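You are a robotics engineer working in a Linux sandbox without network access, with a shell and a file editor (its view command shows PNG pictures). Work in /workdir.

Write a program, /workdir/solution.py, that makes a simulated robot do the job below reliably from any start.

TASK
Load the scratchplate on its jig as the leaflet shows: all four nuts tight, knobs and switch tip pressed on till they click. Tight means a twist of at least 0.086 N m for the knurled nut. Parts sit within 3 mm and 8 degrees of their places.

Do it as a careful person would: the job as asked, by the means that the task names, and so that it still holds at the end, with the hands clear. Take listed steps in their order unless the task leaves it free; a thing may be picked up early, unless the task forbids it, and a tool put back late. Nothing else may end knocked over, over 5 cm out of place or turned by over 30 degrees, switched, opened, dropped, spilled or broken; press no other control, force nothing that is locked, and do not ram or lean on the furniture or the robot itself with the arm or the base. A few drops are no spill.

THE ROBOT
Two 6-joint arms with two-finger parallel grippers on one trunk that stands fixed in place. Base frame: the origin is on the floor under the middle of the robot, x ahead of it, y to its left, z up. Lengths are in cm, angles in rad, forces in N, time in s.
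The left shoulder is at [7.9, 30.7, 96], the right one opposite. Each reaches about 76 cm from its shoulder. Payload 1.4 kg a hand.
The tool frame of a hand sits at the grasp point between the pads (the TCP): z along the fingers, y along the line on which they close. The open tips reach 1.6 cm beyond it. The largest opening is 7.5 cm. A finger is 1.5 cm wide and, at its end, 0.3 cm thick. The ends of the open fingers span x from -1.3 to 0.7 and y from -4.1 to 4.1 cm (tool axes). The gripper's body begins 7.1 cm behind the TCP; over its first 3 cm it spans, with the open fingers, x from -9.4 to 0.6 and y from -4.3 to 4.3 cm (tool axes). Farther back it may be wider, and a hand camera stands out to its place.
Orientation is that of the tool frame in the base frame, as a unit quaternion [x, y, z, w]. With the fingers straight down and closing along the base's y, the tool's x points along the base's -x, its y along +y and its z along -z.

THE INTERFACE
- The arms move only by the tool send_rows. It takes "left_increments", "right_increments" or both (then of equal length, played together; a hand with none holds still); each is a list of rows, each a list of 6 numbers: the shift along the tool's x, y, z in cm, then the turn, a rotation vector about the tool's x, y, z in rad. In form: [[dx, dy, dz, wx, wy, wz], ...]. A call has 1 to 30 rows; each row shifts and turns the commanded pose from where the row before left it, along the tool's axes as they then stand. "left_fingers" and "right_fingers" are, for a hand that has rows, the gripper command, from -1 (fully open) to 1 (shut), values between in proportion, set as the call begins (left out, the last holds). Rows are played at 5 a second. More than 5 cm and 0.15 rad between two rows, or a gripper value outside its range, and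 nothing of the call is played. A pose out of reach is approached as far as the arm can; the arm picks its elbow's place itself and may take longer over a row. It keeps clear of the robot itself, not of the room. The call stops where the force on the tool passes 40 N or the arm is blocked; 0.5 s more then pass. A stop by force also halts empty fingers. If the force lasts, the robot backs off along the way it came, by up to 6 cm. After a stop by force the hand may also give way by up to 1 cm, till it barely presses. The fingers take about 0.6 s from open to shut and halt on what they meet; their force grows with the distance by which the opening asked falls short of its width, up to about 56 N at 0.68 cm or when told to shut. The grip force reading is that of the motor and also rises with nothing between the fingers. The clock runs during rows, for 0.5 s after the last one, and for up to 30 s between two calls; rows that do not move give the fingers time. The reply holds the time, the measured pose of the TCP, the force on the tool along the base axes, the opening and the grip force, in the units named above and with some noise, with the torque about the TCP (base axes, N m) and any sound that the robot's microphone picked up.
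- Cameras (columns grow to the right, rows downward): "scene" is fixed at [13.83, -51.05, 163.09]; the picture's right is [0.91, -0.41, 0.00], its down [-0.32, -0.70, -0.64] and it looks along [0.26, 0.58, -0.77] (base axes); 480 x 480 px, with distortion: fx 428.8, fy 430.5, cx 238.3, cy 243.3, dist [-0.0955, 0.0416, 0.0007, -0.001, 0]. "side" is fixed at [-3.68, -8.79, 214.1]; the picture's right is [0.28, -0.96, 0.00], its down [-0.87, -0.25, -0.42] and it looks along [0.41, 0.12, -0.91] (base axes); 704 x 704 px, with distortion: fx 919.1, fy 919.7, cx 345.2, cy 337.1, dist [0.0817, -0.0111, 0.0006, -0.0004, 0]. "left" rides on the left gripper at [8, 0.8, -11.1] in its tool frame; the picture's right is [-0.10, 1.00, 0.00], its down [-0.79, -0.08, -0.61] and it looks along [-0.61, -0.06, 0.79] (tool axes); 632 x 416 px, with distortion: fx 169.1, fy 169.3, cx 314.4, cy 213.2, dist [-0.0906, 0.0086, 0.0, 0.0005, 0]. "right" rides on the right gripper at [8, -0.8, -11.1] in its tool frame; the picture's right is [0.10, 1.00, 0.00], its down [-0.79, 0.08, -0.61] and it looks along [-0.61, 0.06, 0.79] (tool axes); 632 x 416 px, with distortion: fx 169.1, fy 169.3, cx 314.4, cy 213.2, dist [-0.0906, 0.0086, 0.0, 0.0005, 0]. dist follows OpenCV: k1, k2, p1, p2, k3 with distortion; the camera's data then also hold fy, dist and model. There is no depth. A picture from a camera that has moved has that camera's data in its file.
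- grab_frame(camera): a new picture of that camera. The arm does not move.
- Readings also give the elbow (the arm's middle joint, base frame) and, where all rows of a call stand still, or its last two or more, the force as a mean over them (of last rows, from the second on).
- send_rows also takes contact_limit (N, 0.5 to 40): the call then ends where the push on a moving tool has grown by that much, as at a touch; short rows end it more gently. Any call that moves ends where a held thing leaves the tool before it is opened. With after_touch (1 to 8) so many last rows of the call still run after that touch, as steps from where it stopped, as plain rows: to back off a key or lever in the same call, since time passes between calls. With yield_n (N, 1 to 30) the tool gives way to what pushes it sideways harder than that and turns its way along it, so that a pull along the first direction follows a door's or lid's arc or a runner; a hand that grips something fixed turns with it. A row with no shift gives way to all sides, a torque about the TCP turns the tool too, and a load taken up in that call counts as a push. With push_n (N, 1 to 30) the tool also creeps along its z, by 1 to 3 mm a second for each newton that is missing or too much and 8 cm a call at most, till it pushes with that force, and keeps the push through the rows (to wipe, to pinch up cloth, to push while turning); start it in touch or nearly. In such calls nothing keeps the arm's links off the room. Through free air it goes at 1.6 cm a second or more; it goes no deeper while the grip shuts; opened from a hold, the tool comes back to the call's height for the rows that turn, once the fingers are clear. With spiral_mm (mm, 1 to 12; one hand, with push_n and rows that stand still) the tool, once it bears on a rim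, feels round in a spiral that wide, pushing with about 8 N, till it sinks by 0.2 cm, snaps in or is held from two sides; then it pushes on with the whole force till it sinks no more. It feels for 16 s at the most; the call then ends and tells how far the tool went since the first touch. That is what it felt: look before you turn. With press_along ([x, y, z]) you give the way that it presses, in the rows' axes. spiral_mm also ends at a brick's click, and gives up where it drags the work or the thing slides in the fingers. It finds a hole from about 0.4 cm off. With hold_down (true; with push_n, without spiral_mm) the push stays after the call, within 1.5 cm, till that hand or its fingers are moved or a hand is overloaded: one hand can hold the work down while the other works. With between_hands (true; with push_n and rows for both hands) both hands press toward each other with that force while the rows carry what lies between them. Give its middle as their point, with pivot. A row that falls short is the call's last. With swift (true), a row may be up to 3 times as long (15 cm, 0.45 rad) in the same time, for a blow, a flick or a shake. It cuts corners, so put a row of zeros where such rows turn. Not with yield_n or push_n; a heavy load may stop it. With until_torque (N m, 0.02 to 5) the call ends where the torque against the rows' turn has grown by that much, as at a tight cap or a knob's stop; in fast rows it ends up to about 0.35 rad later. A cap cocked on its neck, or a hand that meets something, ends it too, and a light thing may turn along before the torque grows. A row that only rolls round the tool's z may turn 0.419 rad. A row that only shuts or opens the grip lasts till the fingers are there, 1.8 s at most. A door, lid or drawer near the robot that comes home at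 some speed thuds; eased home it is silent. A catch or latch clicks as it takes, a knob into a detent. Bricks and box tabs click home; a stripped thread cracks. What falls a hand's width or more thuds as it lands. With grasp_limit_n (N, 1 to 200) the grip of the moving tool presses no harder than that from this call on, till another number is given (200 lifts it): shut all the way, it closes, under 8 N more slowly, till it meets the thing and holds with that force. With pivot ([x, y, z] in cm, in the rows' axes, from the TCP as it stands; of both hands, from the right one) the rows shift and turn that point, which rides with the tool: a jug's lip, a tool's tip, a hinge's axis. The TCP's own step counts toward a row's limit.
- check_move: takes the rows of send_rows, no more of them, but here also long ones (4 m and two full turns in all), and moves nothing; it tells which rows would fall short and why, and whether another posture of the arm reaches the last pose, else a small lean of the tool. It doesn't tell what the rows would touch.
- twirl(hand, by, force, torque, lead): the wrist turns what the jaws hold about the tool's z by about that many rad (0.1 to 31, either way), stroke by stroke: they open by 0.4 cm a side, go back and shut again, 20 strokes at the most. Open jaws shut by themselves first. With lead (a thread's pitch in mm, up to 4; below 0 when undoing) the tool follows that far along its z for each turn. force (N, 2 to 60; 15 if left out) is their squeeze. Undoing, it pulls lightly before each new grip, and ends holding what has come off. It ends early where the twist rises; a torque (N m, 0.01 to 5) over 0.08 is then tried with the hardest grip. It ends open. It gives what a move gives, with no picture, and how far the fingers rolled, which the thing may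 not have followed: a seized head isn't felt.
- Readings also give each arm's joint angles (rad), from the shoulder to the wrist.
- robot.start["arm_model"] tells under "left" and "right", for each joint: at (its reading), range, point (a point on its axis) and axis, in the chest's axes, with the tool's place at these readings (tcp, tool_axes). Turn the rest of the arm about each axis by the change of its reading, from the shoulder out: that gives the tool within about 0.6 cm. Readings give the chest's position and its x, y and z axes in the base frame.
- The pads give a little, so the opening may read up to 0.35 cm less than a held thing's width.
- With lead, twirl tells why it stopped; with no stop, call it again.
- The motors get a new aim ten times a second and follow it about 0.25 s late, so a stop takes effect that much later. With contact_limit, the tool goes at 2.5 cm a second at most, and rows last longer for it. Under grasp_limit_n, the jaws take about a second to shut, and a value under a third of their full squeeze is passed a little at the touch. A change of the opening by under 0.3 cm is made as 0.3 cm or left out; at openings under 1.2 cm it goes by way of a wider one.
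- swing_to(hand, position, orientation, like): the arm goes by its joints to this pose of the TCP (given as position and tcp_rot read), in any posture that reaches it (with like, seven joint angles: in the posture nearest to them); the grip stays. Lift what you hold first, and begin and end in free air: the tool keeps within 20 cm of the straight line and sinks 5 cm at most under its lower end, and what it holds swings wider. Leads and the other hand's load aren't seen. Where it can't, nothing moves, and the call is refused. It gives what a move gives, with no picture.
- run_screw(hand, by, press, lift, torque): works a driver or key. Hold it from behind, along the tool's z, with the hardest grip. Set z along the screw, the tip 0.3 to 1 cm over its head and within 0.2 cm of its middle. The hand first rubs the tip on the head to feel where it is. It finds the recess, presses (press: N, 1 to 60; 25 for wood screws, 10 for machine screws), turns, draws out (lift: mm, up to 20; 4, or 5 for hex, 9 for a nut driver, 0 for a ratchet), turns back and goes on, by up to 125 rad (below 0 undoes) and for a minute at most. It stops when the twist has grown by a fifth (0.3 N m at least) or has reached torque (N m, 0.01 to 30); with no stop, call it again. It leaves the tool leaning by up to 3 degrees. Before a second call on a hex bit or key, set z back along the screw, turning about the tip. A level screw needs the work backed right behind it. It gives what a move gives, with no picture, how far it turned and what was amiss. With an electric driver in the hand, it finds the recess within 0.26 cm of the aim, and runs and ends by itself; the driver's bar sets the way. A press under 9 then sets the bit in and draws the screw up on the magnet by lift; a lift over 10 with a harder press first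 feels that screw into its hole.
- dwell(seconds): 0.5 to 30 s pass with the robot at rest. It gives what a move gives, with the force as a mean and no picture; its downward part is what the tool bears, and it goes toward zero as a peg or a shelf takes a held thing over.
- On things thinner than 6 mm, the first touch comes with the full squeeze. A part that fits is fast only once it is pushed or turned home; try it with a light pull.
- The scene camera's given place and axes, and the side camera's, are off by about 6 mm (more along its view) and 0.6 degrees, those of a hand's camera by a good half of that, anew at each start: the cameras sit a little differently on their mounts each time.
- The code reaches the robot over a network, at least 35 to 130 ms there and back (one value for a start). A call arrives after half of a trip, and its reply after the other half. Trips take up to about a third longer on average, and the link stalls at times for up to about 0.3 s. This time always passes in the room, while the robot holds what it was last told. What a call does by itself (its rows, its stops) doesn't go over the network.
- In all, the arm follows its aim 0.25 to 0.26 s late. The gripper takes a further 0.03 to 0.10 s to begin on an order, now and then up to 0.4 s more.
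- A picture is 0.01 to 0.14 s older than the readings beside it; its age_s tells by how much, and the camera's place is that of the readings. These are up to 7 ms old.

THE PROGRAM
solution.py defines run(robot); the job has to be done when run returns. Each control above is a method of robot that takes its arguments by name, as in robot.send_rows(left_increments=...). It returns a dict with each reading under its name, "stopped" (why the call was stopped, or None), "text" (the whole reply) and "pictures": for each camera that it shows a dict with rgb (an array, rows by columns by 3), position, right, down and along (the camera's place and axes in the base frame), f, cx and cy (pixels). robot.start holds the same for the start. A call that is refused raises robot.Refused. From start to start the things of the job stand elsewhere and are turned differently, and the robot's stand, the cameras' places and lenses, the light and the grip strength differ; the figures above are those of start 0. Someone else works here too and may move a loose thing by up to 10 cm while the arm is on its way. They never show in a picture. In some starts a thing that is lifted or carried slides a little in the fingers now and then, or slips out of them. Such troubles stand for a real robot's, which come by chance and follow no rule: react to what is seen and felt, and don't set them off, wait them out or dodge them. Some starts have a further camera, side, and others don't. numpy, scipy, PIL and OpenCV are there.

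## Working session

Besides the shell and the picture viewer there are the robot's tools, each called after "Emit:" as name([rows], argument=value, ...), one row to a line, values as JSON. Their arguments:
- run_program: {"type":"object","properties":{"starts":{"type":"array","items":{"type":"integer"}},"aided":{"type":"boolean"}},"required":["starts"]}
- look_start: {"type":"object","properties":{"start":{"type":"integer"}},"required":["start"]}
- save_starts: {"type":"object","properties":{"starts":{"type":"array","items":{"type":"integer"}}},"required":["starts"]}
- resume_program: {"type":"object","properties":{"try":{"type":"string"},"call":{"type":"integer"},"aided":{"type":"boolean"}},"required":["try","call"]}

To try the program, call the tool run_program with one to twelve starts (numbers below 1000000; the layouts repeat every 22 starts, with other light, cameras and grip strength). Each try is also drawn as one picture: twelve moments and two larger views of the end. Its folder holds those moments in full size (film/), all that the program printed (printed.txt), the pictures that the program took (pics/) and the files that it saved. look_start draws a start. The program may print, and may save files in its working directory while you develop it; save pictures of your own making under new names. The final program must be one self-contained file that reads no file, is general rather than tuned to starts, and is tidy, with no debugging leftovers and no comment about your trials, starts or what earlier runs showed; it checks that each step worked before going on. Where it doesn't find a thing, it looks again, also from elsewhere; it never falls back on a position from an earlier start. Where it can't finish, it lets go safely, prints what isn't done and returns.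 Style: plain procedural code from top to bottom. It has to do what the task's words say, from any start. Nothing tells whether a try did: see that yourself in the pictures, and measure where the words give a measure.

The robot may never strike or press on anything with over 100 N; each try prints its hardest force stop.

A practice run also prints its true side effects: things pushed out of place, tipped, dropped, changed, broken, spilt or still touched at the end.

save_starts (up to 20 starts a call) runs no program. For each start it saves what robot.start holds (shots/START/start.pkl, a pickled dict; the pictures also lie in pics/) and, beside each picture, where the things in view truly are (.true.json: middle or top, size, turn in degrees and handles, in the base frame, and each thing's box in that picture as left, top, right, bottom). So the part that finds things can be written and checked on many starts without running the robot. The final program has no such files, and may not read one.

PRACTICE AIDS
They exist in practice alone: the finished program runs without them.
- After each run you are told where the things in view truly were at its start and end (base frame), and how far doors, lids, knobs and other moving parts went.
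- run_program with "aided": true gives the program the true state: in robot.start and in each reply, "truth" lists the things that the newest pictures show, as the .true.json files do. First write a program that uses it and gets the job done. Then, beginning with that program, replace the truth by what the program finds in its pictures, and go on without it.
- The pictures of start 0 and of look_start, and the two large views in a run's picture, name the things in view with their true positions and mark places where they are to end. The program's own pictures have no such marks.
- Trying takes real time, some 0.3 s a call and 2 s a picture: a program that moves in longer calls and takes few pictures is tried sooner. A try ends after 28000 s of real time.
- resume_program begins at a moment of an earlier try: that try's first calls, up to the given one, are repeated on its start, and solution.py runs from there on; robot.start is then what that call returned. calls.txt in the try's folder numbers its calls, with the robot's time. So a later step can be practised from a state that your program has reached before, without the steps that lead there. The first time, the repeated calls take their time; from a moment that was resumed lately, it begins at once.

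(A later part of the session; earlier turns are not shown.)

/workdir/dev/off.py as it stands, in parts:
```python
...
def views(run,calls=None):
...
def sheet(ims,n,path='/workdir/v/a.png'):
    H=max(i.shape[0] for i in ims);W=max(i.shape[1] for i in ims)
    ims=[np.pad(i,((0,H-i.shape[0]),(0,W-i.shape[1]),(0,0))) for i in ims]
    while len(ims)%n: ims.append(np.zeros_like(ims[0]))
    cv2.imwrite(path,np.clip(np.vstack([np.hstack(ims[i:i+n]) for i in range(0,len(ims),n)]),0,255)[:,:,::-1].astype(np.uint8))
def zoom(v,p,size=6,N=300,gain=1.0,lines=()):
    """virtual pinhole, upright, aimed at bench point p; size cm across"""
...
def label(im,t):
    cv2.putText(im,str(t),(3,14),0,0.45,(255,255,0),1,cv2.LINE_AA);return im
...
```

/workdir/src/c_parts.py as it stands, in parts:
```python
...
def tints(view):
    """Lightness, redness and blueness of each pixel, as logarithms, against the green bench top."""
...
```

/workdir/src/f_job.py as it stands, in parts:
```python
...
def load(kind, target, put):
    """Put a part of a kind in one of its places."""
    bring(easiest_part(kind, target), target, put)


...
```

```bash
cd /workdir && cat src/f_job.py src/g_fasten.py src/h_run.py
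```

```text
# ------------------------------------------------------------- loose fits

# For each kind: the height of its underside when seated and when it first meets what takes it,
# and how far to turn it to and fro when it does not go in.
SEATS = {"pickup": (2.2, 2.6, 0.012), "cap": (2.47, 4.1, 0.012), "switch": (1.03, 2.6, 0.04), "pot": (2.12, 2.6, 0.06),
         "jack": (1.4, 2.6, 0.04)}
HOLE_GRID = np.stack(np.meshgrid(*[np.linspace(-0.48, 0.48, 25)] * 2, indexing="ij"), -1)


def come_over(hand, hover):
    """Carry the held part to a pose just over its place; False if it has slid in the fingers."""
    travel(hand, raised(hover, 1.1) @ inv(state[hand]["held"]["grip"]))
    if slid(hand, look(hand)):
        return False
    align(hand, hover)
    return True


def next_spot(tries, heading=0.0):
    """Where to aim for a hole, from its supposed place, after tries that missed: pairs of the aim and the spot touched.

    The place is least sure along the heading, which is the way that the camera looks."""
    chance = (1 + ((HOLE_GRID @ turn(2, heading)[:2, :2]) ** 2 / (0.11, 0.055)).sum(-1)) ** -3
    for _, touched in tries:
        chance = chance * (1 - 0.85 * np.exp(-((HOLE_GRID - touched[:2]) ** 2).sum(-1) / 0.013))
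    likeliest = HOLE_GRID.reshape(-1, 2)[np.argmax(cv2.GaussianBlur(chance, (0, 0), 1.5))]
    return likeliest - sum((touched[:2] - aim for aim, touched in tries[-4:]), np.zeros(2)) / (len(tries[-4:]) + 1.5)


def peck(hand, tool, lift, depth):
    """Lift the hand, come down at a pose and press lightly there."""
    path = [raised(state[hand]["aim"], lift + 0.12), raised(tool, lift), raised(tool, lift)] if lift else []
    path += [raised(tool, z) for z in (0.2, 0.05, -0.12, -0.12, -0.12)]
    glide(hand, path, [0] * (len(path) - 2) + [depth / 2, depth], 0.5)
    carry(hand, where(hand))


def lower(hand, target, rim, twist=0.0):
    """Bring the held part past the rim at which it may catch, down to a target; False if it does not get there."""
    part, tries = state[hand]["held"], []
    drop = rim - target[2, 3]
    on_rim, hover = raised(target, drop), raised(target, drop + 0.2)
    if not come_over(hand, hover):
        return False
    lifted = True
    for attempt in range(18):
        aim, yaw = next_spot(tries, hand_angles(state[hand]["aim"])[0]), twist * min(attempt / 3, 2) * np.sin(2.4 * attempt)
        peck(hand, shift(*aim) @ on_rim @ turn(2, yaw) @ inv(part["grip"]), 0 if lifted else 0.35, 0.3)
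        touched = part["pose"][:3, 3] - on_rim[:3, 3]
        note("    peck", aim, yaw, touched)
        entered = touched[2] < max([-0.21] + [spot[2] - 0.25 for _, spot in tries])
        tries.append((aim, touched))
        if entered:
            descend(hand, shift(*touched[:2]) @ raised(target, -0.15) @ turn(2, yaw) @ inv(part["grip"]), 0.06)
            view = look(hand, steady=False)
            note("  down", to_six(inv(target) @ part["pose"]), view["agree"], tr(part))
            if part["pose"][2, 3] < target[2, 3] + min(0.32, 0.62 * drop) and misfit(part, target)[0] < 0.5:
                return True
        lifted = entered or attempt % 6 == 5
        if lifted:
            move(hand, raised(hover, 0.2) @ inv(part["grip"]), step=0.4, rest=2)
            if slid(hand, look(hand)):
                return False
            align(hand, hover)
    return False


def insert(hand, target):
    """Lower the held part into its pocket, or a cap over its pickup, and let go."""
    part = state[hand]["held"]
    if not lower(hand, target, *SEATS[part["kind"]][1:]):
        return False
    let_go(hand)
    part["pose"] = target
    note("  seated", tr(part))
    return True


def easiest_part(kind, target):
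    """The loose part of a kind that is easiest to bring to a target. If none is known, it is looked for."""
    def ease(part):
        try:
            return plan_move(part, target)["merit"]
        except Trouble:
            return -np.inf

    loose = of_kind(kind, False) or [dict(kind=kind, pose=shift(*HANDY), placed=False)]
    return max(loose, key=ease) if len(loose) > 1 else loose[0]


def load(kind, target, put):
    """Put a part of a kind in one of its places."""
    bring(easiest_part(kind, target), target, put)


# --------------------------------------------------------------- the plate

PLATE_TOP = 3.85
BUSHING_TOPS = (4.32, 4.32, 4.32, 4.45)
HOLE_MIDDLES = np.c_[STUDS + SLOTS, np.zeros(7)]


def tilted(height):
    """The plate's pose at a height over the studs, with its far side raised so that the fingers stay clear of the caps."""
    return shift(-4.8, 0, height + 0.12) @ turn(1, -0.11) @ shift(4.8, 0, -0.12)


def held_plate(hand, steady=True):
    """Look where the held plate is; returns how well its edges fit and where its stud holes are."""
    plate, view = state[hand]["held"], look(hand, steady)
    plate["pose"], fit = fit_plate([view], plate["pose"], level_frame(view["tool"], apply(view["tool"], (0, 0, 1))))
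    plate["grip"] = inv(view["tool"]) @ plate["pose"]
    holes = apply(plate["pose"], HOLE_MIDDLES[:4] + [0, 0, 0.12]) - HOLE_MIDDLES[:4] - [0, 0, 0.12]
    note("  plate", fit, holes.mean(0), holes[:, 2], to_six(plate["pose"])[3:], view["agree"], tr(plate))
    return fit, holes


def plate_is_handy(hand):
    """Whether the hand can bring the plate down, as it now lies in the fingers."""
    plate = state[hand]["held"]
    return np.isfinite(merit(hand, (tilted(4.6) @ inv(plate["grip"]))[None], plate["width"], height_maps(plate))[0])


def thread_plate(hand):
    """Lower the held plate over the shafts; False if it has slid too far in the fingers."""
    plate = state[hand]["held"]
    travel(hand, tilted(6.7) @ inv(plate["grip"]))
    for _ in range(14):
        fit, holes = held_plate(hand)
        aside, highest = np.linalg.norm(holes[:, :2], axis=1).max(), holes[:3, 2].max()
        if fit < 0.42 or not plate_is_handy(hand):
            return False
        if highest < 5.5 and aside < 0.35:
            return True
        if 6.0 < highest < 6.45 and aside < 0.11:
            descend(hand, tilted(5.1) @ inv(plate["grip"]), 0.02)
        else:
            settle(hand, raised(state[hand]["aim"], max(0, 6.2 - highest)), tilted(6.2) @ inv(plate["grip"]),
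                   step=0.5, within=0.06, tries=2)
    return False


def hook_plate(hand):
    """Peck with the threaded plate till its holes have passed the rims of the bushings."""
    plate, tries = state[hand]["held"], []
    settle(hand, tilted(4.7) @ inv(plate["grip"]), step=0.3, within=0.07, tries=2)
    held_plate(hand)
    for _ in range(24):
        aim = np.clip(next_spot(tries), -0.25, 0.25)
        tool = shift(*aim) @ tilted(4.32) @ inv(plate["grip"])
        glide(hand, [raised(state[hand]["aim"], 0.6)] * bool(tries) + [raised(tool, z) for z in (0.35, 0.35, 0.2, 0.1)]
              + [shift(0.05 * np.cos(2 * k), 0.05 * np.sin(2 * k), -0.05 * k) @ tool for k in range(7)] + [raised(tool, -0.35)], 0.0, 0.5)
        fit, holes = held_plate(hand, False)
        note("    peck", aim)
        if (holes[:, 2] < np.array(BUSHING_TOPS) - 0.13).all() or fit < 0.42 or not plate_is_handy(hand):
            return
        tries.append((aim, holes.mean(0)))


def fingertips_on(hand, point):
    """The most upright pose in which the open fingers stand on the plate to both sides of a point."""
    leans = np.arange(0.1, 0.95, 0.05)
    poses = hand_pose(point, 0.0, leans)
    return poses[np.argmax(merit(hand, raised(poses, 0.1), 4.9, height_maps(of_kind("plate")[0])) - leans)]


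def knead(hand, plate, spot, size, phase):
    """Press lightly on the plate with the fingertips, and drag it to and fro through its place in ever other directions."""
    touch = apply(plate["pose"], [*spot, 0.25])
    tool = fingertips_on(hand, [*spot, touch[2]])
    on_plate = shift(*(touch[:2] - spot)) @ tool
    travel(hand, raised(on_plate, 0.5))
    glide(hand, [raised(on_plate, 0.2), on_plate, on_plate, on_plate, tool, tool], [0, 0, 0.2, 0.3, 0.3, 0.3], 0.5)
    steps = np.arange(1, 25)
    ways, angles = size * np.sin(steps * np.pi / 4), phase + 0.14 * steps
    glide(hand, shift(ways * np.cos(angles), ways * np.sin(angles)) @ tool, 0.3 - 0.12 * np.sin(steps * np.pi / 2) ** 2, 0.5)
    note("    knead", spot, size, corner_of(where(hand))[2] - touch[2], lag(hand)[:3])
    if corner_of(where(hand))[2] < touch[2] - 0.17:
        descend(hand, raised(tool, PLATE_TOP - 0.3 - touch[2]), 0.1)
    move(hand, raised(tool, 0.7), step=0.4)


def lay_plate(hand, _):
    """Put the plate on, and work it down over the bushings and the caps with the fingertips."""
    plate, target = state[hand]["held"], shift(0, 0, POST_TOP)
    if not thread_plate(hand):
        return False
    hook_plate(hand)
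    let_go(hand)
    plate["pose"] = raised(target, 0.35)
    state["ground"] = np.maximum(state["ground"], np.float32(1.3) * state["stand"])
    for attempt in range(14):
        try:
            travel(hand, fingertips_on(hand, (-4.0, 0, 7.2)), 4.9)
            found, fit = fit_plate([look(hand)], plate["pose"], plate["pose"])
            plate["pose"] = found if fit > 0.45 else raised(target, 0.5)
            rises = apply(plate["pose"], HOLE_MIDDLES)[:, 2] - POST_TOP
            note("  laid", fit, to_six(inv(target) @ plate["pose"]), rises, tr(plate))
            if rises.max() < 0.22 and misfit(plate, target)[0] < 0.25:
                plate["pose"] = target
                return True
            spots = [(-4.5, 0), (-4.3, -4.8)] if rises[:4].max() > 0.55 and attempt % 4 < 3 else [(-2.4, 2.0), (2.5, 2.0), (-2.4, -3.6)]
            knead(hand, plate, np.array(spots[attempt % len(spots)]), (0.25, 0.4, 0.55)[attempt % 3], 1.3 * attempt)
        except Blocked:
            back_off()
    raise Trouble("the plate does not go down")


# ---------------------------------------------------- nuts, knobs and tip

SHAFT_TOPS = (5.96, 5.72, 5.72)
PITCH = 0.075
NUT_TWIST = 0.15
NUT_OPENING = 2.4


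def stud_at(target):
    return int(np.argmin([norm(target[:2, 3] - stud) for stud in STUDS]))


def free_arc(hand, stud, tool, maps):
    """The first and last heading of the widest clockwise arc round a stud that a tool pose about the origin can follow."""
    headings = outward(hand, stud) + np.arange(1.8, -1.81, -0.1)
    poses = flat(*stud, headings) @ tool
    elbows = inverse(hand, read_pose(hand, poses))[0][:, 2]
    free = (arm_room(hand, poses) > 0.1) & (elbows > 0.72) & (clearance(raised(poses, 0.15), NUT_OPENING + 0.3, maps) > 0)
    runs = [run for run in np.split(np.arange(len(free)), np.flatnonzero(np.diff(free)) + 1) if free[run[0]]]
    run = max(runs, key=len, default=[18])
    spare = max(0, len(run) - 25) // 2
    return headings[run[spare]], headings[run[-1 - spare]]


def nut_arc(hand, stud):
    """A tool pose about the origin for turning a nut, as upright as the reach allows, and the ends of its arc."""
    maps, options = height_maps(), []
    for lean in np.arange(0.1, 0.8, 0.05):
        tool = pad_pose(lean, PLATE_TOP + 0.02, PLATE_TOP + 0.4)
        first, last = free_arc(hand, stud, tool, maps)
        options.append((np.log(first - last + 0.01) - 2.5 * lean, tool, first, last))
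    _, tool, first, last = max(options, key=lambda option: option[0])
    if first - last < 0.3:
        raise Trouble("a nut is out of reach")
    return tool, first, last


def swing(hand, stud, tool, heading, step, wait, shake=0, **options):
    """Turn the hand round a stud to a heading, by step a row and after some rows of waiting; returns how far it got."""
    arm = state[hand]
    start = heading + wrap(hand_angles(arm["aim"])[0] - heading)
    headings = np.r_[[start] * wait, np.linspace(start, heading, int(abs(heading - start) / step) + 2)[1:]]
    poses = flat(*stud, headings) @ tool
    reads = list(commands(hand, poses))
    if step < 0.15:
        reads = fine_steps(hand, arm["command"], reads)
    arm["aim"] = poses[-1]
    play(hand, reads + (shaken(hand, reads[-1], shake, 0.6) if shake else []), swift=step > 0.15, **options)
    return abs(wrap(hand_angles(arm["aim"])[0] - start))


def has_nut(hand):
    return abs(reading(hand, "gripper_width") - 1.48) < 0.2


def run_down(hand, stud, tool, first, last, height):
    """Run a nut nearly down from a height, in quick strokes with a light grip; False if the fingers keep missing it."""
    misses = 0
    while height > PLATE_TOP + 0.05 and misses < 3:
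        level = raised(tool, max(0.08, height - PLATE_TOP - 0.2))
        angle = swing(hand, stud, level, last, 0.3, 1, opening=1.25, grasp_limit_n=200)
        misses = 0 if has_nut(hand) else misses + 1
        height -= has_nut(hand) * angle * PITCH / (2 * np.pi)
        swing(hand, stud, level, first, 0.3, 1, 3, opening=NUT_OPENING)
        learn(hand, 0.4)
    return misses < 3


def tighten(hand, stud, tool, first, last):
    """Turn a nut on with a hard grip, till twice in a row the twist passes what is asked for."""
    firm = misses = 0
    for _ in range(24):
        angle = swing(hand, stud, tool, max(last, first - 1.6), 0.14, 4, opening=0, grasp_limit_n=50, until_torque=NUT_TWIST)
        resists = "torque" in (state["reply"]["stopped"] or "") or reading(hand, "wrist_torque")[2] > NUT_TWIST + 0.15
        firm, misses = ((firm + 1) * resists, 0) if has_nut(hand) else (firm, misses + 1)
        note("    tighten", angle, resists, reading(hand, "gripper_width"), reading(hand, "wrist_torque")[2], lag(hand)[:3])
        if firm == 2 or misses == 4:
            break
        swing(hand, stud, raised(tool, 0.04), first, 0.28, 3, 4, opening=NUT_OPENING, grasp_limit_n=200)
    fingers(hand, NUT_OPENING, rows=4)
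    return firm == 2


def nut_height(hand, nut, stud):
    """How high on its stud the nut is seen, and how well its edges fit there."""
    view = look(hand)
    pose, fit = max((search_pose([view], SHAPES["nut"], nudges(shift(*stud, z), 0.05, 3), surroundings(nut))
                     for z in np.arange(PLATE_TOP - 0.1, 4.6, 0.05)), key=lambda found: found[1])
    note("  nut at", pose[2, 3], fit, view["agree"], tr(nut))
    return pose[2, 3], fit


def set_on_bushing(hand, target):
    """Bring the held nut down on its bushing, over the shaft where there is one."""
    index = stud_at(target)
    if index < len(SHAFT_TOPS):
        return lower(hand, target, SHAFT_TOPS[index])
    if not come_over(hand, raised(target, 0.35)):
        return False
    return descend(hand, raised(target, -0.15) @ inv(state[hand]["held"]["grip"]), 0.02)


def screw_on(hand, target):
    """Set the held nut on its bushing, start it, run it down and tighten it."""
    nut, index = state[hand]["held"], stud_at(target)
    stud, top = STUDS[index], BUSHING_TOPS[index]
    tool = inv(nut["grip"])
    tool = turn(2, -hand_angles(tool)[0]) @ shift(0, 0, top) @ tool
    first, last = free_arc(hand, stud, tool, height_maps(nut))
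    if first > last:
        target = flat(*stud, yaw_of(turn(2, first) @ tool @ nut["grip"]), top)
    if not set_on_bushing(hand, target):
        return False
    if first > last:
        swing(hand, stud, raised(tool, -0.15), last, 0.12, 0)
    let_go(hand)
    nut["pose"], height = target, top - 0.02
    for _ in range(4):
        try:
            tool, first, last = nut_arc(hand, stud)
            note("  arc", hand_angles(tool), first, last)
            start = flat(*stud, first) @ tool
            travel(hand, raised(start, 1.6), NUT_OPENING)
            nut_height(hand, nut, stud)
            settle(hand, raised(start, 0.3), within=0.08)
            tight = run_down(hand, stud, tool, first, last, height) and tighten(hand, stud, tool, first, last)
            move(hand, raised(state[hand]["aim"], 1.6), step=0.6, rest=2)
        except Blocked:
            fingers(hand, NUT_OPENING)
            back_off()
            continue
        height, fit = nut_height(hand, nut, stud)
        if tight:
            nut["pose"] = shift(*stud, PLATE_TOP)
            return True
        if fit < 0.2:
            state["parts"] = [part for part in state["parts"] if part is not nut]
            return False
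    raise Trouble("a nut does not get tight")


def clicked():
    return any("snap" in sound or "click" in sound for sound in state["heard"])


def press_on(hand, target):
    """Put the held knob or tip on its shaft and press, harder and harder, till it clicks."""
    part, state["heard"] = state[hand]["held"], []
    if not lower(hand, target, SHAFT_TOPS[stud_at(target)]) and not clicked():
        return False
    start, rise = where(hand), give(hand, measured(hand))[1]
    for force in range(5, 36, 3):
        carry(hand, where(hand))
        if clicked() or misfit(part, target)[0] > 0.7:
            break
        glide(hand, [raised(start, corner_of(where(hand))[2] - corner_of(start)[2])] * 2, force * rise, 0.4)
        note("    press", force, where(hand)[:3, 3] - start[:3, 3], part["pose"][2, 3], reading(hand, "ft_force"))
    if not clicked():
        move(hand, where(hand), raised(where(hand), 2.0), step=0.5)
        return False
    let_go(hand)
    part["pose"] = raised(target, -0.1)
    look(hand)
    note("  pressed on", tr(part))
    return True


# ----------------------------------------------------------------- the job

# The leaflet's steps in their order: the kind of part, the pose to bring it to, and how it is fitted there.
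STEPS = ([(kind, shift(*slot, SEATS[kind][0]), insert) for kind in ("pickup", "cap") for slot in SLOTS]
         + [(kind, shift(*STUDS[k], SEATS[kind][0]), insert) for kind, k in (("pot", 1), ("pot", 2), ("jack", 3), ("switch", 0))]
         + [("plate", tilted(4.1), lay_plate)]
         + [("nut", shift(*stud, top), screw_on) for stud, top in zip(STUDS, BUSHING_TOPS)]
         + [(kind, shift(*STUDS[k], height), press_on) for kind, k, height in (("tip", 0, 5.5), ("knob", 1, 4.6), ("knob", 2, 4.6))])


def withdraw():
    """Put down what is still held, and take both arms away."""
    for hand in SIDE:
        for action in ([put_aside] if state[hand]["held"] else []) + [park]:
            try:
                action(hand)
            except (Trouble, state["robot"].Refused):
                if state[hand]["held"]:
                    fingers(hand, state[hand]["held"]["width"] + 1.0)
                    state[hand]["held"] = None
                back_off()


def run(robot):
    begin(robot)
    done = 0
    try:
        survey()
        for step in STEPS:
            load(*step)
            done += 1
            checkpoint(step[0])
        print("The scratchplate is loaded.")
    except (Trouble, robot.Refused) as trouble:
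        print("Stopped because %s. Not done: %s." % (trouble, ", ".join(step[0] for step in STEPS[done:])))
    withdraw()
```

```bash
cd /workdir && cat dev/hooks.py dev/off.py dev/lg.sh dev/x1.py build.sh; ls runs/024_start76
```

```text
import pickle as _pk, time as _time
LIMIT=[3300,620];_LOG=open('views.pks','wb');cv2.setNumThreads(1);_OUT=open('out.txt','w');_T0=_time.time();_CALLS=[0]
np.set_printoptions(precision=3,suppress=True,linewidth=200)
def note(*w):
    print(f"[{_CALLS[0]} {state['reply']['time_s']:.0f}s]",*[round(x,3) if isinstance(x,float) else x for x in w],file=_OUT,flush=True)
class _Spy:
    def __init__(s,r): s.r=r;s.start=r.start;s.Refused=r.Refused
    def __getattr__(s,n):
        f=getattr(s.r,n)
        def g(**k):
            x=f(**k);_CALLS[0]+=1
            if x.get('time_s',0)>LIMIT[0] or x.get('time_s',0)>state.get('ck_t',0)+LIMIT[1]: raise RuntimeError('dev time limit')
            if n!='grab_frame':
                L=[l for l in x['text'].split('\n') if not l.startswith(('time_s','left_','right_','chest','left joints','right joints','stops so far'))]
                if L and n!='check_move': note('  TEXT',n,' | '.join(L)[:600])
            if 'truth' in x and x['truth']: state['truth']=x['truth']
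            return x
        return g
_look0=look
def look(*a,**k):
    v=_look0(*a,**k);v['call']=_CALLS[0];v['mount']=state[v['hand']]['mount'];v['bench']=state['bench'];v['truth']=state.get('truth')
    _pk.dump(dict({k:x for k,x in v.items() if k not in('soft','tones','grain','tints','solids')},parts=[dict(p,views=[]) for p in state['parts']],held=[p is state[v['hand']]['held'] for p in state['parts']]),_LOG);_LOG.flush();return v
def save():
    for p in state['parts']: p['views']=[]
    _pk.dump({k:v for k,v in state.items() if k not in('robot',)},open('state.pkl','wb'))
    import resource;note('real',_time.time()-_T0,'cpu',_time.process_time(),'rss',resource.getrusage(0).ru_maxrss//1024)
def truth(name):
    return [inv(state['bench'])@flat(t['centre'][0],t['centre'][1],rad(t['yaw']),74) for t in state['robot'].start['truth'] if name in t['name']]
main=run
def run(robot):
    import traceback
    try: main(_Spy(robot))
    except Exception: print(traceback.format_exc()[-150:]);note(traceback.format_exc())
    save()
def tr(part):
    kind=part['kind'];T=[t for t in state.get('truth',[]) if {'pickup':'coil','pot':'potent','tip':'tip','switch':'toggle'}.get(kind,kind) in t['name']]
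    if not T: return None
    n=[t['centre'] for t in state['robot'].start['truth'] if 'nut' in t['name']]
    B=state['bench']
    if abs(yaw_of(B))<0.1 and len(n)==4: B=shift(n[0][0]+20.7,max(c[1] for c in n)+19.4,74)
    t=min(T,key=lambda t:norm(apply(inv(B),t['centre'])[:2]-part['pose'][:2,3]))
    return 'T',apply(inv(B),t['centre'])[:2].round(2).tolist(),t['yaw'],t['tilt'],np.round(np.array(t['foot_top_z'])-74,2).tolist()
def checkpoint(w=''):
    state['ck_t']=state['reply']['time_s']
    _pk.dump(dict({k:v for k,v in state.items() if k not in('robot','reply')},parts=[dict(p,views=[]) for p in state['parts']]),open('ck%d.pkl'%_CALLS[0],'wb'));note('CK',w)
def resume(robot,path,call):
    state.clear();state.update(_pk.load(open('/workdir/runs/'+path,'rb')));state.update(robot=robot,reply=robot.start,ck_t=robot.start['time_s']);_CALLS[0]=call
    for h in SIDE: state[h].setdefault('doubt',9.0);state[h].setdefault('barred',[]);state[h].setdefault('practised',bool(state[h]['sights']))
    for p in state['parts']: p.setdefault('views',[])
import sys,pickle,glob,os,json
_src=''.join(open(f).read() for f in sorted(glob.glob('/workdir/src/[a-y]_*.py')))
exec(compile(_src,'SRC','exec'))
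np.set_printoptions(precision=3,suppress=True,linewidth=200)
def views(run,calls=None):
    if os.path.exists(f'/workdir/runs/{run}/views.pks'):
        V=[];f=open(f'/workdir/runs/{run}/views.pks','rb')
        try:
            while 1: V.append(pickle.load(f))
        except (EOFError,pickle.UnpicklingError): pass
    else: V=pickle.load(open(f'/workdir/runs/{run}/views.pkl','rb'))
    if calls is not None: V=[v for v in V if v['call'] in calls]
    for v in V: v['soft']=cv2.GaussianBlur(v['rgb'].astype(np.float32),(0,0),0.7)
    return V
def load_state(run):
    state.clear(); state.update(pickle.load(open(f'/workdir/runs/{run}/state.pkl','rb')))
def sheet(ims,n,path='/workdir/v/a.png'):
    H=max(i.shape[0] for i in ims);W=max(i.shape[1] for i in ims)
    ims=[np.pad(i,((0,H-i.shape[0]),(0,W-i.shape[1]),(0,0))) for i in ims]
    while len(ims)%n: ims.append(np.zeros_like(ims[0]))
    cv2.imwrite(path,np.clip(np.vstack([np.hstack(ims[i:i+n]) for i in range(0,len(ims),n)]),0,255)[:,:,::-1].astype(np.uint8))
def zoom(v,p,size=6,N=300,gain=1.0,lines=()):
    """virtual pinhole, upright, aimed at bench point p; size cm across"""
    c=v['pose'][:3,3];p=np.array(p,float);z=(p-c)/norm(p-c);x=np.cross(z,[0,0,1.]);x/=norm(x);y=np.cross(z,x)
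    g=(np.arange(N)-N/2+.5)*size/N
    P=p+g[None,:,None]*x+g[:,None,None]*y
    im=np.clip(sample(v['rgb'].astype('f4'),pixels(v,P))*gain,0,255).astype(np.uint8).copy()
    for L,col in lines:
        d=np.asarray(L,float)-c;k=norm(p-c)/(d@z);uv=np.c_[d@x*k,d@y*k]*N/size+N/2-.5
        cv2.polylines(im,[np.round(uv*16).astype(np.int32)],True,col,1,cv2.LINE_AA,4)
    return im
def label(im,t):
    cv2.putText(im,str(t),(3,14),0,0.45,(255,255,0),1,cv2.LINE_AA);return im
def old_views(run):
    V=views(run)
    for v in V: v['pose']=shift(0,0,0.2)@v['pose']
    return V
def top(v,z,x0,x1,y0,y1,s,gain=1.):
    im,ok=from_above(v,z,np.arange(x1,x0,-1/s),np.arange(y1,y0,-1/s)); return np.clip(im*ok[...,None]*gain,0,255).astype('u1')
def grid(im,x1,y1,s,step):
    im=im.copy()
    for x in np.arange(np.floor(x1/step)*step,x1-im.shape[0]/s,-step):
        r=int(round((x1-x)*s)); im[r:r+1,::4]=255; cv2.putText(im,'%g'%x,(0,r-1),0,0.35,(255,255,0),1)
    for y in np.arange(np.floor(y1/step)*step,y1-im.shape[1]/s,-step):
        c=int(round((y1-y)*s)); im[::4,c:c+1]=255; cv2.putText(im,'%g'%y,(c+1,10),0,0.35,(255,255,0),1)
    return im
def zoom_fit(v,shape,pose,size=6,N=300,gain=1.3,others=(),at=None):
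    rows=shown_edges(v,shape,pose,others)
    p=apply(pose,[0,0,0 if isinstance(shape,np.ndarray) else max(s['top'] for s in shape)/2]) if at is None else np.array(at,float)
    im=zoom(v,p,size,N,gain)
    c=v['pose'][:3,3];z=(p-c)/norm(p-c);x=np.cross(z,[0,0,1.]);x/=norm(x);y=np.cross(z,x)
    d=apply(pose,rows[:,0])-c;k=norm(p-c)/(d@z);uv=np.c_[d@x*k,d@y*k]*N/size+N/2-.5
    for q in uv: cv2.circle(im,tuple(np.round(q*16).astype(int)),14,(255,0,255),-1,cv2.LINE_AA,4)
    return im
YAW0={'pickup':90,'cap':90,'switch':90,'pot':90,'jack':90,'nut':0,'knob':0}
NAME={'coil':'pickup','pickup cap':'cap','switch':'switch','potent':'pot','jack':'jack','nut':'nut','knob':'knob','plate':'plate'}
def truths(v,run=None):
    out=[]
    T=v['truth'] if run is None else [t for w in run for t in (w['truth'] or [])]
    for t in {tuple(t['centre']):t for t in T}.values():
        k=[b for a,b in NAME.items() if a in t['name']][0]
        out.append((k,inv(v['bench'])@flat(t['centre'][0],t['centre'][1],rad(t['yaw']+90),t['foot_top_z'][0])))
    return out
def show(v,k=1,extra=()):
    im=cv2.resize(v['rgb'],None,fx=k,fy=k,interpolation=cv2.INTER_CUBIC).copy()
    cs,_=cv2.findContours(cv2.resize(v['hidden'],None,fx=k,fy=k),cv2.RETR_LIST,cv2.CHAIN_APPROX_NONE);cv2.drawContours(im,cs,-1,(0,255,255),1)
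    for pts,col in [(JIG_EDGES[:,0],(255,0,255))]+list(extra):
        for q in pixels(v,pts)[apply(inv(v['pose']),pts)[:,2]>1]: cv2.circle(im,tuple(np.round(((q+.5)*k-.5)*16).astype(int)),10,col,-1,cv2.LINE_AA,4)
    return im
def plot(series,W=420,H=300,title=''):
    """series: list of (x,y)"""
    im=np.full((H,W,3),30,np.uint8);X=np.concatenate([np.ravel(s[0]) for s in series]);Y=np.concatenate([np.ravel(s[1]) for s in series])
    x0,x1,y0,y1=X.min(),X.max()+1e-9,Y.min(),Y.max()+1e-9
    f=lambda x,y:np.c_[10+(np.asarray(x)-x0)/(x1-x0)*(W-20),H-10-(np.asarray(y)-y0)/(y1-y0)*(H-40)]
    for L in (([x0,x1],[0,0]),([0,0],[y0,y1])): cv2.polylines(im,[f(*L).astype(np.int32)],False,(90,90,90))
    for s,c in zip(series,[(255,80,80),(80,255,80),(100,150,255),(255,255,0),(255,0,255),(0,255,255)]*5):
        P=f(s[0],s[1]);cv2.polylines(im,[(P*16).astype(np.int32)],False,c,1,cv2.LINE_AA,4)
        for p in P: cv2.circle(im,tuple((p*16).astype(int)),24,c,-1,cv2.LINE_AA,4)
    return label(im,'%s x %.3g..%.3g y %.3g..%.3g'%(title,x0,x1,y0,y1))
KN={'pickup':'coil','cap':'cap','pot':'potent','switch':'toggle','jack':'jack','nut':'nut','knob':'knob','plate':'plate'}
def true_bench(run):
    st=pickle.load(open('/workdir/shots/%d/start.pkl'%(int(run.split('start')[1])%22),'rb'))
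    import re
    T=json.load(open(glob.glob('/workdir/shots/%d/pics/*scene.true.json'%(int(run.split('start')[1])%22))[0]))
    T=T if isinstance(T,list) else T['things']
    n=np.array([t['centre'] for t in T if 'nut' in t['name']]);y=rad([t for t in T if 'nut' in t['name']][0]['yaw']+90)
    return flat(*n.mean(0)[:2],y,74)@shift(20.7,25.1)
OFF={'pot':0.35}
def true_of(v,part,B):
    """upright truth pose nearest to a part"""
    kind=part['kind'];T=[t for t in v['truth'] or [] if KN.get(kind,'zz') in t['name']]
    if not T: return None
    t=min(T,key=lambda t:norm(apply(inv(B),t['centre'])[:2]-part['pose'][:2,3]))
    P=inv(B)@flat(t['centre'][0],t['centre'][1],rad(t['yaw']+90),t['foot_top_z'][0])@shift(OFF.get(kind,0),0)
    if kind not in('pot','plate') and abs(wrap(yaw_of(P)-yaw_of(part['pose'])))>1.6: P=P@turn(2,np.pi)
    return P
def held_of(v): return [p for p,h in zip(v['parts'],v['held']) if h][0]
#!/bin/bash
# lg.sh run fromcall tocall [pattern to drop]
awk -v a=$2 -v b=$3 '{n=substr($1,2)+0; if(n>=a&&n<=b)print}' /workdir/runs/$1/out.txt | grep -v "${4:-zzzz}" | sed -E "s/  +/ /g; s/\[ /[/g; s/ \]/]/g; s/([ [-])0\./\1./g; s/\('T', /T/; s/, /,/g; s/TEXT send_rows//" | cut -c1-${W:-170}

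def layout():
    import json,glob
    mine=np.array([t['centre'][:2] for t in state['robot'].start['truth'] if 'coil' in t['name'] or 'cap' in t['name'] or 'jack' in t['name']])
    def d(n):
        T=json.load(open(glob.glob('/workdir/shots/%d/pics/*scene.true.json'%n)[0]));T=T if isinstance(T,list) else T['things']
        P=np.array([t['centre'][:2] for t in T]);return np.linalg.norm(mine[:,None]-P,axis=2).min(1).mean()
    return min(range(22),key=d)
def drop_test(seed,kinds):
    rng=np.random.default_rng(seed);survey()
    for kind in kinds:
        checkpoint('DROPTEST '+kind)
        try:
            part=min([p for p in of_kind(kind,False) if not p.get('used')],key=lambda p:norm(p['pose'][:2,3]-HANDY));part['used']=1
            maps=height_maps(part);ways=grips(kind,False)
            for _ in range(3):
                plan=best_move('left',approaches('left',part['pose'],ways,maps),twins(kind,shift(-14,-4,8)),ways,maps)
                if pick(part,plan): break
            G=free_places(kind,np.eye(4),maps);spot=[g[0][:2,3] for g in G if g[0][0,3]>-20][0]
            if kind=='nut' and rng.random()<0.5: spot=np.array([-1.5,-9.])
            pose=hand_pose((*spot,7.0 if kind!='nut' else 5),rng.uniform(-0.5,0.5),rng.uniform(0.1,0.5),rng.choice([-1,1])*rng.uniform(0.6,1.0)*(kind!='nut'))
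            travel('left',easiest('left',(*spot,9.0)));move('left',pose,rest=3);carry('left',where('left'))
            fingers('left',6.0);state['left']['held']=None;state['parts']=[p for p in state['parts'] if p is not part]
            move('left',easiest('left',(*spot,11.0)),rest=2);look('left');note('FELL',kind,part['pose'][:3,3],tr(part))
            seek(part)
            for _ in range(6):
                note('STANCE',kind,part['pose'][2,2],tr(part))
                if upright(part): break
                plan=plan_righting(part);note('plan',plan['hand'],plan['merit'])
                if pick(part,plan): set_down(plan['hand'],plan['target']);seek(part)
        except Exception as e:
            import traceback;note('FAILED',traceback.format_exc()[-300:])
            if 'dev time' in str(e): raise
            if state['left']['held']: fingers('left',6.0);state['left']['held']=None
            back_off()
_main=main
def main(robot):
    begin(robot);n=layout();note('LAYOUT',n)
    if n==0: drop_test(0,['cap','knob','pot','pickup','nut','jack','switch','cap','knob','nut'])
    elif n==3: drop_test(1,['knob','cap','switch','jack','nut','pickup','pot','cap','knob','pickup'])
    else: _main(robot)
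#!/bin/bash
cd /workdir; cat src/[a-y]_*.py dev/hooks.py "$@" > solution.py; python3 -m py_compile solution.py
calls.txt
ck108.pkl
ck125.pkl
ck197.pkl
ck219.pkl
ck290.pkl
ck311.pkl
ck474.pkl
ck545.pkl
ck61.pkl
ck613.pkl
ck680.pkl
ck745.pkl
ck76.pkl
ck820.pkl
ck92.pkl
film
film.png
out.txt
pics
printed.txt
solution.py
state.pkl
views.pks
```

```bash
cd /workdir && cp -r src dev/src_ctx9 && W=200 dev/lg.sh 024_start76 820 2000 "zzz" | head -90; echo; tail -1 runs/024_start84/printed.txt; grep CK runs/024_start84/out.txt | tail -2
```

```text
[820 1829s] nut at 3.85 .615 (96,96) T[-3.7,-9.5],-148.0,0,[3.8,4.3])
[820 1829s] CK nut
[826 1844s] tip [0,2] .035 [-13.234 -30.176 .42] [.868 .496 .] [(0.7798212170600891,np.float64(1.0)),(0.92322838306427,np.float64(-1.0))]
[826 1844s] plan tip left False -1.74
[829 1858s] pick tip left [-2.623 -.3 .]
[830 1858s] tip .056 [. -.019 .041 .022 -. -.]
[832 1863s] lag [-.012 -.104 -.175 -.003 -.007 .002] width .84 .84 43.2 None
[837 1871s] slid? .712926 .7362095 .12 .731 .735 [-. . .09] [-18.06 -5.81 .98] None
[847 1890s] tip [0,2] .044 [-17.942 -4.729 .42] [-.026 1. .] [(0.8021436929702759,np.float64(1.0)),(0.9802554249763489,np.float64(-1.0))]
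[847 1890s] plan tip left False -.225
[848 1897s] pick tip left [-1.545 .6 .]
[849 1897s] tip inf [. . . . . .]
[855 1907s] tip [0,2] .054 [-17.93 -4.719 .42] [-.031 1. .] [(0.6551855802536011,np.float64(1.0)),(0.9835160374641418,np.float64(-1.0))]
[855 1907s] plan tip left False -.225
[856 1914s] pick tip left [-1.539 .6 .]
[857 1914s] tip inf [. . . . . -.]
[863 1924s] tip [0,2] .066 [-17.921 -4.721 .42] [-.035 .999 .] [(0.8735056519508362,np.float64(1.0)),(0.9164615273475647,np.float64(-1.0))]
[863 1924s] plan tip left False -.225
[864 1931s] pick tip left [-1.536 .6 .]
[865 1931s] tip inf [. . . . . -.]
[871 1941s] tip [0,2] .066 [-17.93 -4.698 .42] [-.028 1. .] [(0.760006844997406,np.float64(1.0)),(0.9569567441940308,np.float64(-1.0))]
[871 1941s] plan tip left False -.225
[872 1948s] pick tip left [-1.543 .6 .]
[873 1948s] tip inf [. . . . . -.]
[879 1958s] tip [0,2] .083 [-17.898 -4.702 .42] [-.036 .999 .] [(0.596997082233429,np.float64(1.0)),(1.0836665630340576,np.float64(-1.0))]
[879 1958s] plan tip left False -.225
[880 1965s] pick tip left [-1.535 .6 .]
[881 1965s] tip inf [. . . . . -.]
[887 1975s] tip [0,2] .06 [-17.946 -4.699 .42] [-.029 1. .] [(0.7451649308204651,np.float64(1.0)),(0.9656268954277039,np.float64(-1.0))]
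[887 1975s] plan tip left False -.225
[889 1984s] pick tip left [-1.542 .6 .]
[890 1984s] tip inf [. -. . . . -.]
[896 1994s] tip [0,2] .072 [-17.911 -4.708 .42] [-.035 .999 .] [(0.6564955711364746,np.float64(1.0)),(1.039369821548462,np.float64(-1.0))]
[896 1994s] plan tip left False -.225
[897 2001s] pick tip left [-1.536 .6 .]
[898 2001s] tip inf [. . . -. -. -.]
[904 2011s] tip [0,2] .069 [-17.907 -4.726 .42] [-.043 .999 .] [(0.7693840265274048,np.float64(1.0)),(1.0618500709533691,np.float64(-1.0))]
[904 2011s] plan tip left False -.225
[905 2018s] pick tip left [-1.528 .6 .]
[906 2018s] tip inf [. . -. -. . -.]
[912 2028s] tip [0,2] .056 [-17.914 -4.759 .42] [-.035 .999 .] [(0.8681455254554749,np.float64(1.0)),(0.9328869581222534,np.float64(-1.0))]
[912 2028s] plan tip left False -.225
[913 2035s] pick tip left [-1.536 .6 .]
[914 2035s] tip inf [. . . . . -.]
[920 2045s] tip [0,2] .069 [-17.918 -4.702 .42] [-.03 1. .] [(0.7239148020744324,np.float64(1.0)),(0.8576992750167847,np.float64(-1.0))]
[920 2045s] plan tip left False -.225
[921 2052s] pick tip left [-1.541 .6 .]
[922 2052s] tip inf [. -. . -. . .]
[928 2062s] tip [0,2] .076 [-17.906 -4.694 .42] [-.023 1. .] [(0.7884145975112915,np.float64(1.0)),(1.0147228240966797,np.float64(-1.0))]
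[928 2062s] plan tip left False -.225
[929 2069s] pick tip left [-1.547 .6 .]
[930 2069s] tip inf [. . . -. . .]
[936 2079s] tip [0,2] .06 [-17.916 -4.723 .42] [-.032 .999 .] [(0.8320502042770386,np.float64(1.0)),(0.955512285232544,np.float64(-1.0))]
[936 2079s] plan tip left False -.225
[937 2086s] pick tip left [-1.539 .6 .]
[938 2086s] tip inf [. . . . . -.]
[944 2096s] tip [0,2] .076 [-17.921 -4.695 .42] [-.029 1. .] [(0.7698004841804504,np.float64(1.0)),(1.0122162103652954,np.float64(-1.0))]
[944 2096s] plan tip left False -.225
[945 2103s] pick tip left [-1.542 .6 .]
[946 2103s] tip inf [. . . . . .]
[952 2113s] tip [0,2] .075 [-17.914 -4.702 .42] [-.035 .999 .] [(0.8564497232437134,np.float64(1.0)),(0.8879193663597107,np.float64(-1.0))]
[952 2113s] plan tip left False -.225
[953 2120s] pick tip left [-1.535 .6 .]
[954 2120s] tip inf [. . . . . .]
[960 2130s] tip [0,2] .055 [-17.925 -4.725 .42] [-.039 .999 .] [(0.7930737733840942,np.float64(1.0)),(0.9490880966186523,np.float64(-1.0))]
[960 2130s] plan tip left False -.225
[961 2137s] pick tip left [-1.532 .6 .]
[962 2137s] tip inf [. . . . . -.]
[964 2142s] real 2944.679 cpu 119.865 rss 273

Stopped because the tip could not be put in its place. Not done: tip, knob, knob.
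[529 1212s] CK nut
[605 1371s] BLOCKED the arm was stopped on its way
```

```bash
cd /workdir && W=160 dev/lg.sh 024_start84 520 2000 "zzz" | grep -v "tighten\|peck\|align" | head -70; cat > dev/w12.py <<'E'
exec(open('dev/off.py').read())
V=views('024_start76',range(838,858))
print([v['call'] for v in V])
p=(-17.93,-4.72,0.42)
ims=[]
for v in V:
    ims.append(label(zoom(v,p,6,300,1.3),v['call']))
    _,r,b=np.moveaxis(tints(v),-1,0)
    w=dict(v,rgb=np.dstack([(r>0.36)*255,(b<-0.42)*255,r*0]).astype(np.uint8))
    ims.append(zoom(w,p,6,300))
sheet(ims,4)
E
python3 dev/w12.py
```

```text
[523 1201s]  stopped in row 6 (left hand): the torque grew by the amount asked; the commanded pose is now the measured one
[525 1205s]  stopped in row 7 (left hand): the torque grew by the amount asked; the commanded pose is now the measured one
[529 1212s] nut at 3.75 .59 (93,94) T[-2.11,-9.42],-51.0,0,[3.8,4.3])
[529 1212s] CK nut
[536 1228s] tip [0,2] .051 [-7.865 -23.685 .42] [.182 .983 .] [(0.7134582996368408,np.float64(1.0)),(0.8885470628738403,np.float64(-1.0))]
[536 1228s] plan tip left False -.225
[539 1238s] pick tip left [-1.753 .6 .]
[540 1238s] tip inf [. . -. . . -.]
[546 1248s] tip [0,2] .073 [-7.826 -23.692 .42] [.166 .986 .] [(0.898600161075592,np.float64(1.0)),(0.8294923305511475,np.float64(-1.0))]
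[546 1248s] plan tip left False -1.492
[548 1256s] pick tip left [-1.737 -.4 .]
[549 1256s] tip .153 [. -.021 -.17 .022 -. -.]
[551 1261s] lag [.118 .002 -.037 .004 -.002 -.003] width .81 .84 43.9 None
[555 1268s] slid? .6971166 .6971166 .0 .77 .77 [. .12 .] [-16.962 -13.465 .795] None
[565 1286s] tip [0,2] .021 [-17.432 -14.636 .42] [-.198 -.98 .] [(1.0363702774047852,np.float64(-1.0)),(1.0163047313690186,np.float64(1.0))]
[565 1286s] plan tip left False -1.468
[567 1297s] pick tip left [-1.77 -.4 .]
[568 1297s] tip .108 [. -.055 -.14 -.056 . .]
[570 1301s] lag [-.042 -.179 -.04 .001 -.007 -.002] width .81 .84 44.0 None
[574 1308s] slid? .8851068 .8851068 .0 .898 .898 [. .12 .] [-16.94 -13.418 .628] None
[584 1326s] tip [0,2] .016 [-17.286 -15.037 .42] [-.146 -.989 .] [(1.0453803539276123,np.float64(-1.0)),(0.975673258304596,np.float64(1.0))]
[584 1326s] plan tip left False -1.469
[587 1339s] pick tip left [-1.718 -.4 .]
[588 1339s] tip .146 [. -.064 -.144 -.129 -. .]
[590 1343s] lag [.016 .05 -.08 .004 -.009 -.006] width .84 .84 42.1 None
[594 1350s] slid? .9775673 .9775673 .0 .978 .978 [. -. .] [-17.133 -13.38 .683] None
[604 1368s] tip [0,2] .022 [-16.924 -14.979 .42] [.021 -1. .] [(0.9219483137130737,np.float64(-1.0)),(1.0499454736709595,np.float64(1.0))]
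[604 1368s] plan tip left False -1.025
[605 1368s]  stopped in row 5 (left hand): the held thing left the tool; the commanded pose is now the measured one
[605 1371s] BLOCKED the arm was stopped on its way
[606 1372s] plan tip left False -1.26
[609 1383s] pick tip left [-1.55 .75 -.]
[610 1383s] tip inf [. . . -. . -.]
[616 1392s] tip [0,2] .028 [-16.9 -14.953 .42] [-.015 1. .] [(1.162339210510254,np.float64(1.0)),(1.0081133842468262,np.float64(-1.0))]
[616 1392s] plan tip left False -1.474
[618 1401s] pick tip left [-1.555 -.4 .]
[619 1401s] tip .141 [. -.115 -.144 -.172 -. -.]
[621 1406s] lag [.026 -.014 -.062 .001 .001 -.003] width .81 .84 44.4 None
[624 1411s] slid? .24439399 .728234 .32 .734 .734 [-.12 . -.] [-17. -13.367 .323] None
[634 1429s] tip [0,2] .058 [-17.731 -15.803 .42] [-.013 -1. .] [(1.2703070640563965,np.float64(-1.0)),(0.8636528253555298,np.float64(1.0))]
[634 1429s] plan tip left False -1.468
[637 1439s] pick tip left [-1.584 -.4 .]
[638 1439s] tip .096 [. .05 -.057 .104 . -.]
[640 1443s] lag [.067 -.004 -.077 .001 -.007 -.004] width .81 .84 42.6 None
[644 1450s] slid? .42619216 .72340894 .56 .723 .723 [. -. .] [-17.024 -13.318 .186] None
[654 1468s] tip [0,2] .018 [-17.154 -15.339 .42] [-.102 -.995 .] [(0.9786806702613831,np.float64(-1.0)),(0.9933676719665527,np.float64(1.0))]
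[654 1468s] plan tip left False -.933
[657 1480s] pick tip left [-1.673 .85 .]
[658 1480s] tip inf [. . -. . . .]
[664 1489s] tip [0,2] .08 [-17.12 -15.26 .42] [.121 .993 .] [(0.6597366333007812,np.float64(1.0)),(1.0386191606521606,np.float64(-1.0))]
[664 1489s] plan tip left False -.848
[665 1495s] pick tip left [-1.692 .75 .]
[666 1495s] tip inf [. . . -. . -.]
[672 1504s] tip [0,2] .05 [-17.129 -15.305 .42] [.133 .991 .] [(0.6854453086853027,np.float64(1.0)),(1.0614244937896729,np.float64(-1.0))]
[672 1504s] plan tip left False -.806
[673 1510s] pick tip left [-1.704 .85 .]
[674 1510s] tip inf [. . . . -. .]
[680 1519s] tip [0,2] .049 [-17.112 -15.304 .42] [.151 .989 .] [(0.7842772006988525,np.float64(1.0)),(1.1398204565048218,np.float64(-1.0))]
[680 1519s] plan tip left False -.729
[681 1525s] pick tip left [-1.722 .85 .]
[682 1525s] tip inf [. -. . . -. .]
[688 1533s] tip [0,2] .039 [-17.132 -15.342 .42] [.162 .987 .] [(0.7466968297958374,np.float64(1.0)),(0.9898425340652466,np.float64(-1.0))]
[688 1533s] plan tip left False -.689
[689 1540s] pick tip left [-1.734 .85 .]
[690 1540s] tip inf [. -. -. -. . -.]
[696 1548s] tip [0,2] .019 [-17.126 -15.355 .42] [.151 .988 .] [(0.7594362497329712,np.float64(1.0)),(1.0087627172470093,np.float64(-1.0))]
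[696 1548s] plan tip left False -.733
[697 1554s] pick tip left [-1.723 .85 .]
[698 1554s] tip inf [. . . -. . -.]
[704 1563s] tip [0,2] .064 [-17.089 -15.286 .42] [.136 .991 .] [(0.8365979790687561,np.float64(1.0)),(1.0262272357940674,np.float64(-1.0))]
[844, 847, 849, 852, 855, 857]
```

View /workdir/v/a.png

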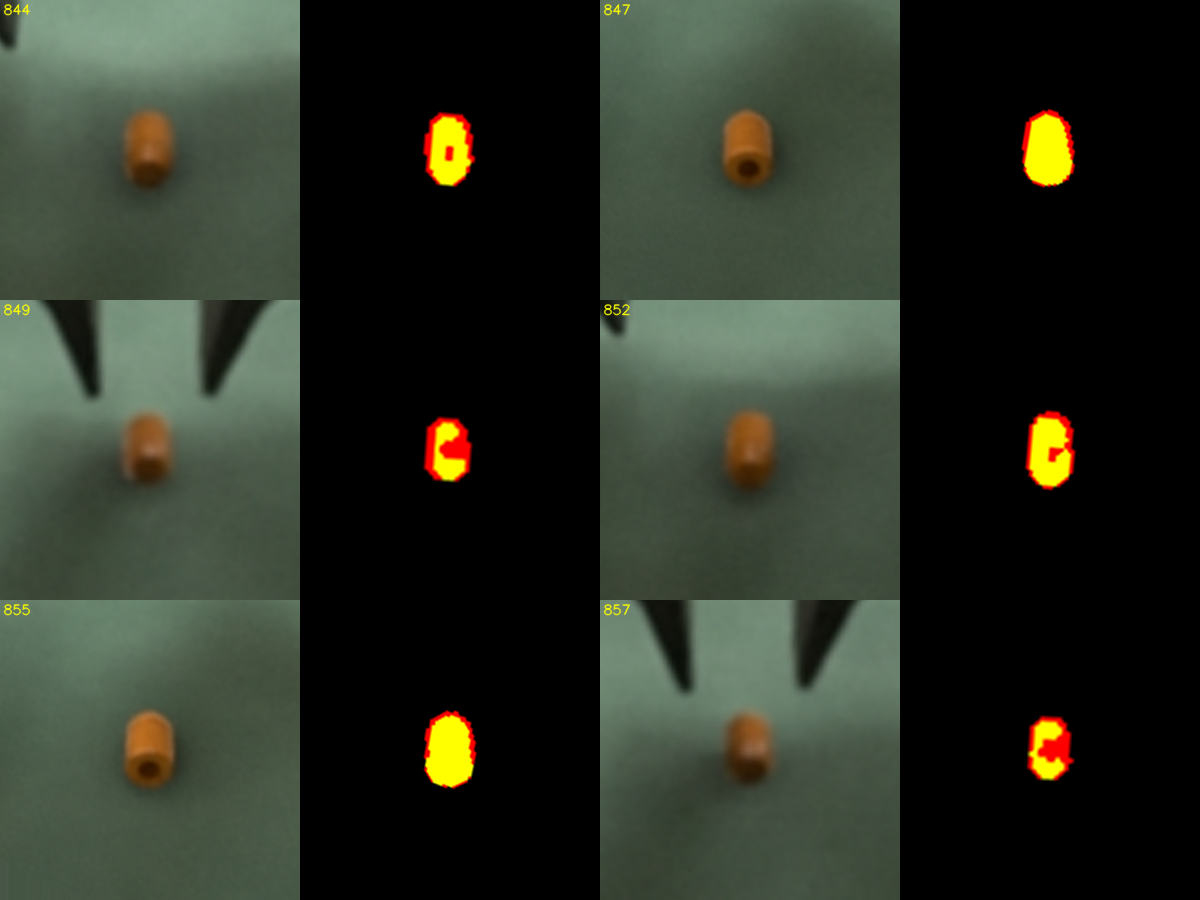

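```bash
cd /workdir && cat > dev/w13.py <<'E'
exec(open('dev/off.py').read())
import re
D=[]
for d in sorted(glob.glob('runs/0[12]*')):
    run=os.path.basename(d)
    if not os.path.exists(d+'/out.txt') or not os.path.exists(d+'/views.pks'): continue
    L=[]
    for l in open(d+'/out.txt'):
        m=re.match(r'\[(\d+) \d+s\] tip \[([^\]]*)\] (\S+) \[([^\]]*)\] \[([^\]]*)\]',l)
        if m and m[3]!='inf' and float(m[3])<0.3: L.append((int(m[1]),np.array(m[4].split(),float),np.array(m[5].split(),float)))
    P=[int(re.match(r'\[(\d+)',l)[1]) for l in open(d+'/out.txt') if re.match(r'\[\d+ \d+s\]   tip ',l)]
    if not L: continue
    V=views(run)
    for c,p,a in L[:7]:
        two=[v for v in V if v['call']<=c][-2:]
        pk=[v for v in V if v['call'] in P and c<v['call']<c+8][:1]
        D.append((run,c,p,a,[{k:x for k,x in v.items() if k in('rgb','f','fy','cx','cy','dist','pose','hidden','mount','opening','call','hand')} for v in two+pk]))
print(len(D),len({d[0] for d in D}))
pickle.dump(D,open('dev/tips.pkl','wb'))
E
python3 dev/w13.py; ls -la dev/tips.pkl
```

```text
41 11
-rw-r--r-- 1 agent agent 128392373 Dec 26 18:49 dev/tips.pkl
```

```bash
cd /workdir && cat > dev/w14.py <<'E'
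exec(open('dev/off.py').read())
D=pickle.load(open('dev/tips.pkl','rb'))
ims=[]
for k,(run,c,p,a,V) in enumerate(D):
    for v in V[:3]:
        ims.append(label(zoom(v,p,2.6,110,1.5),'%d %s'%(k,run[-2:])))
    if len(V)<3: ims.append(ims[-1]*0)
sheet(ims,12)
E
python3 dev/w14.py
```

```text
(no output)
```

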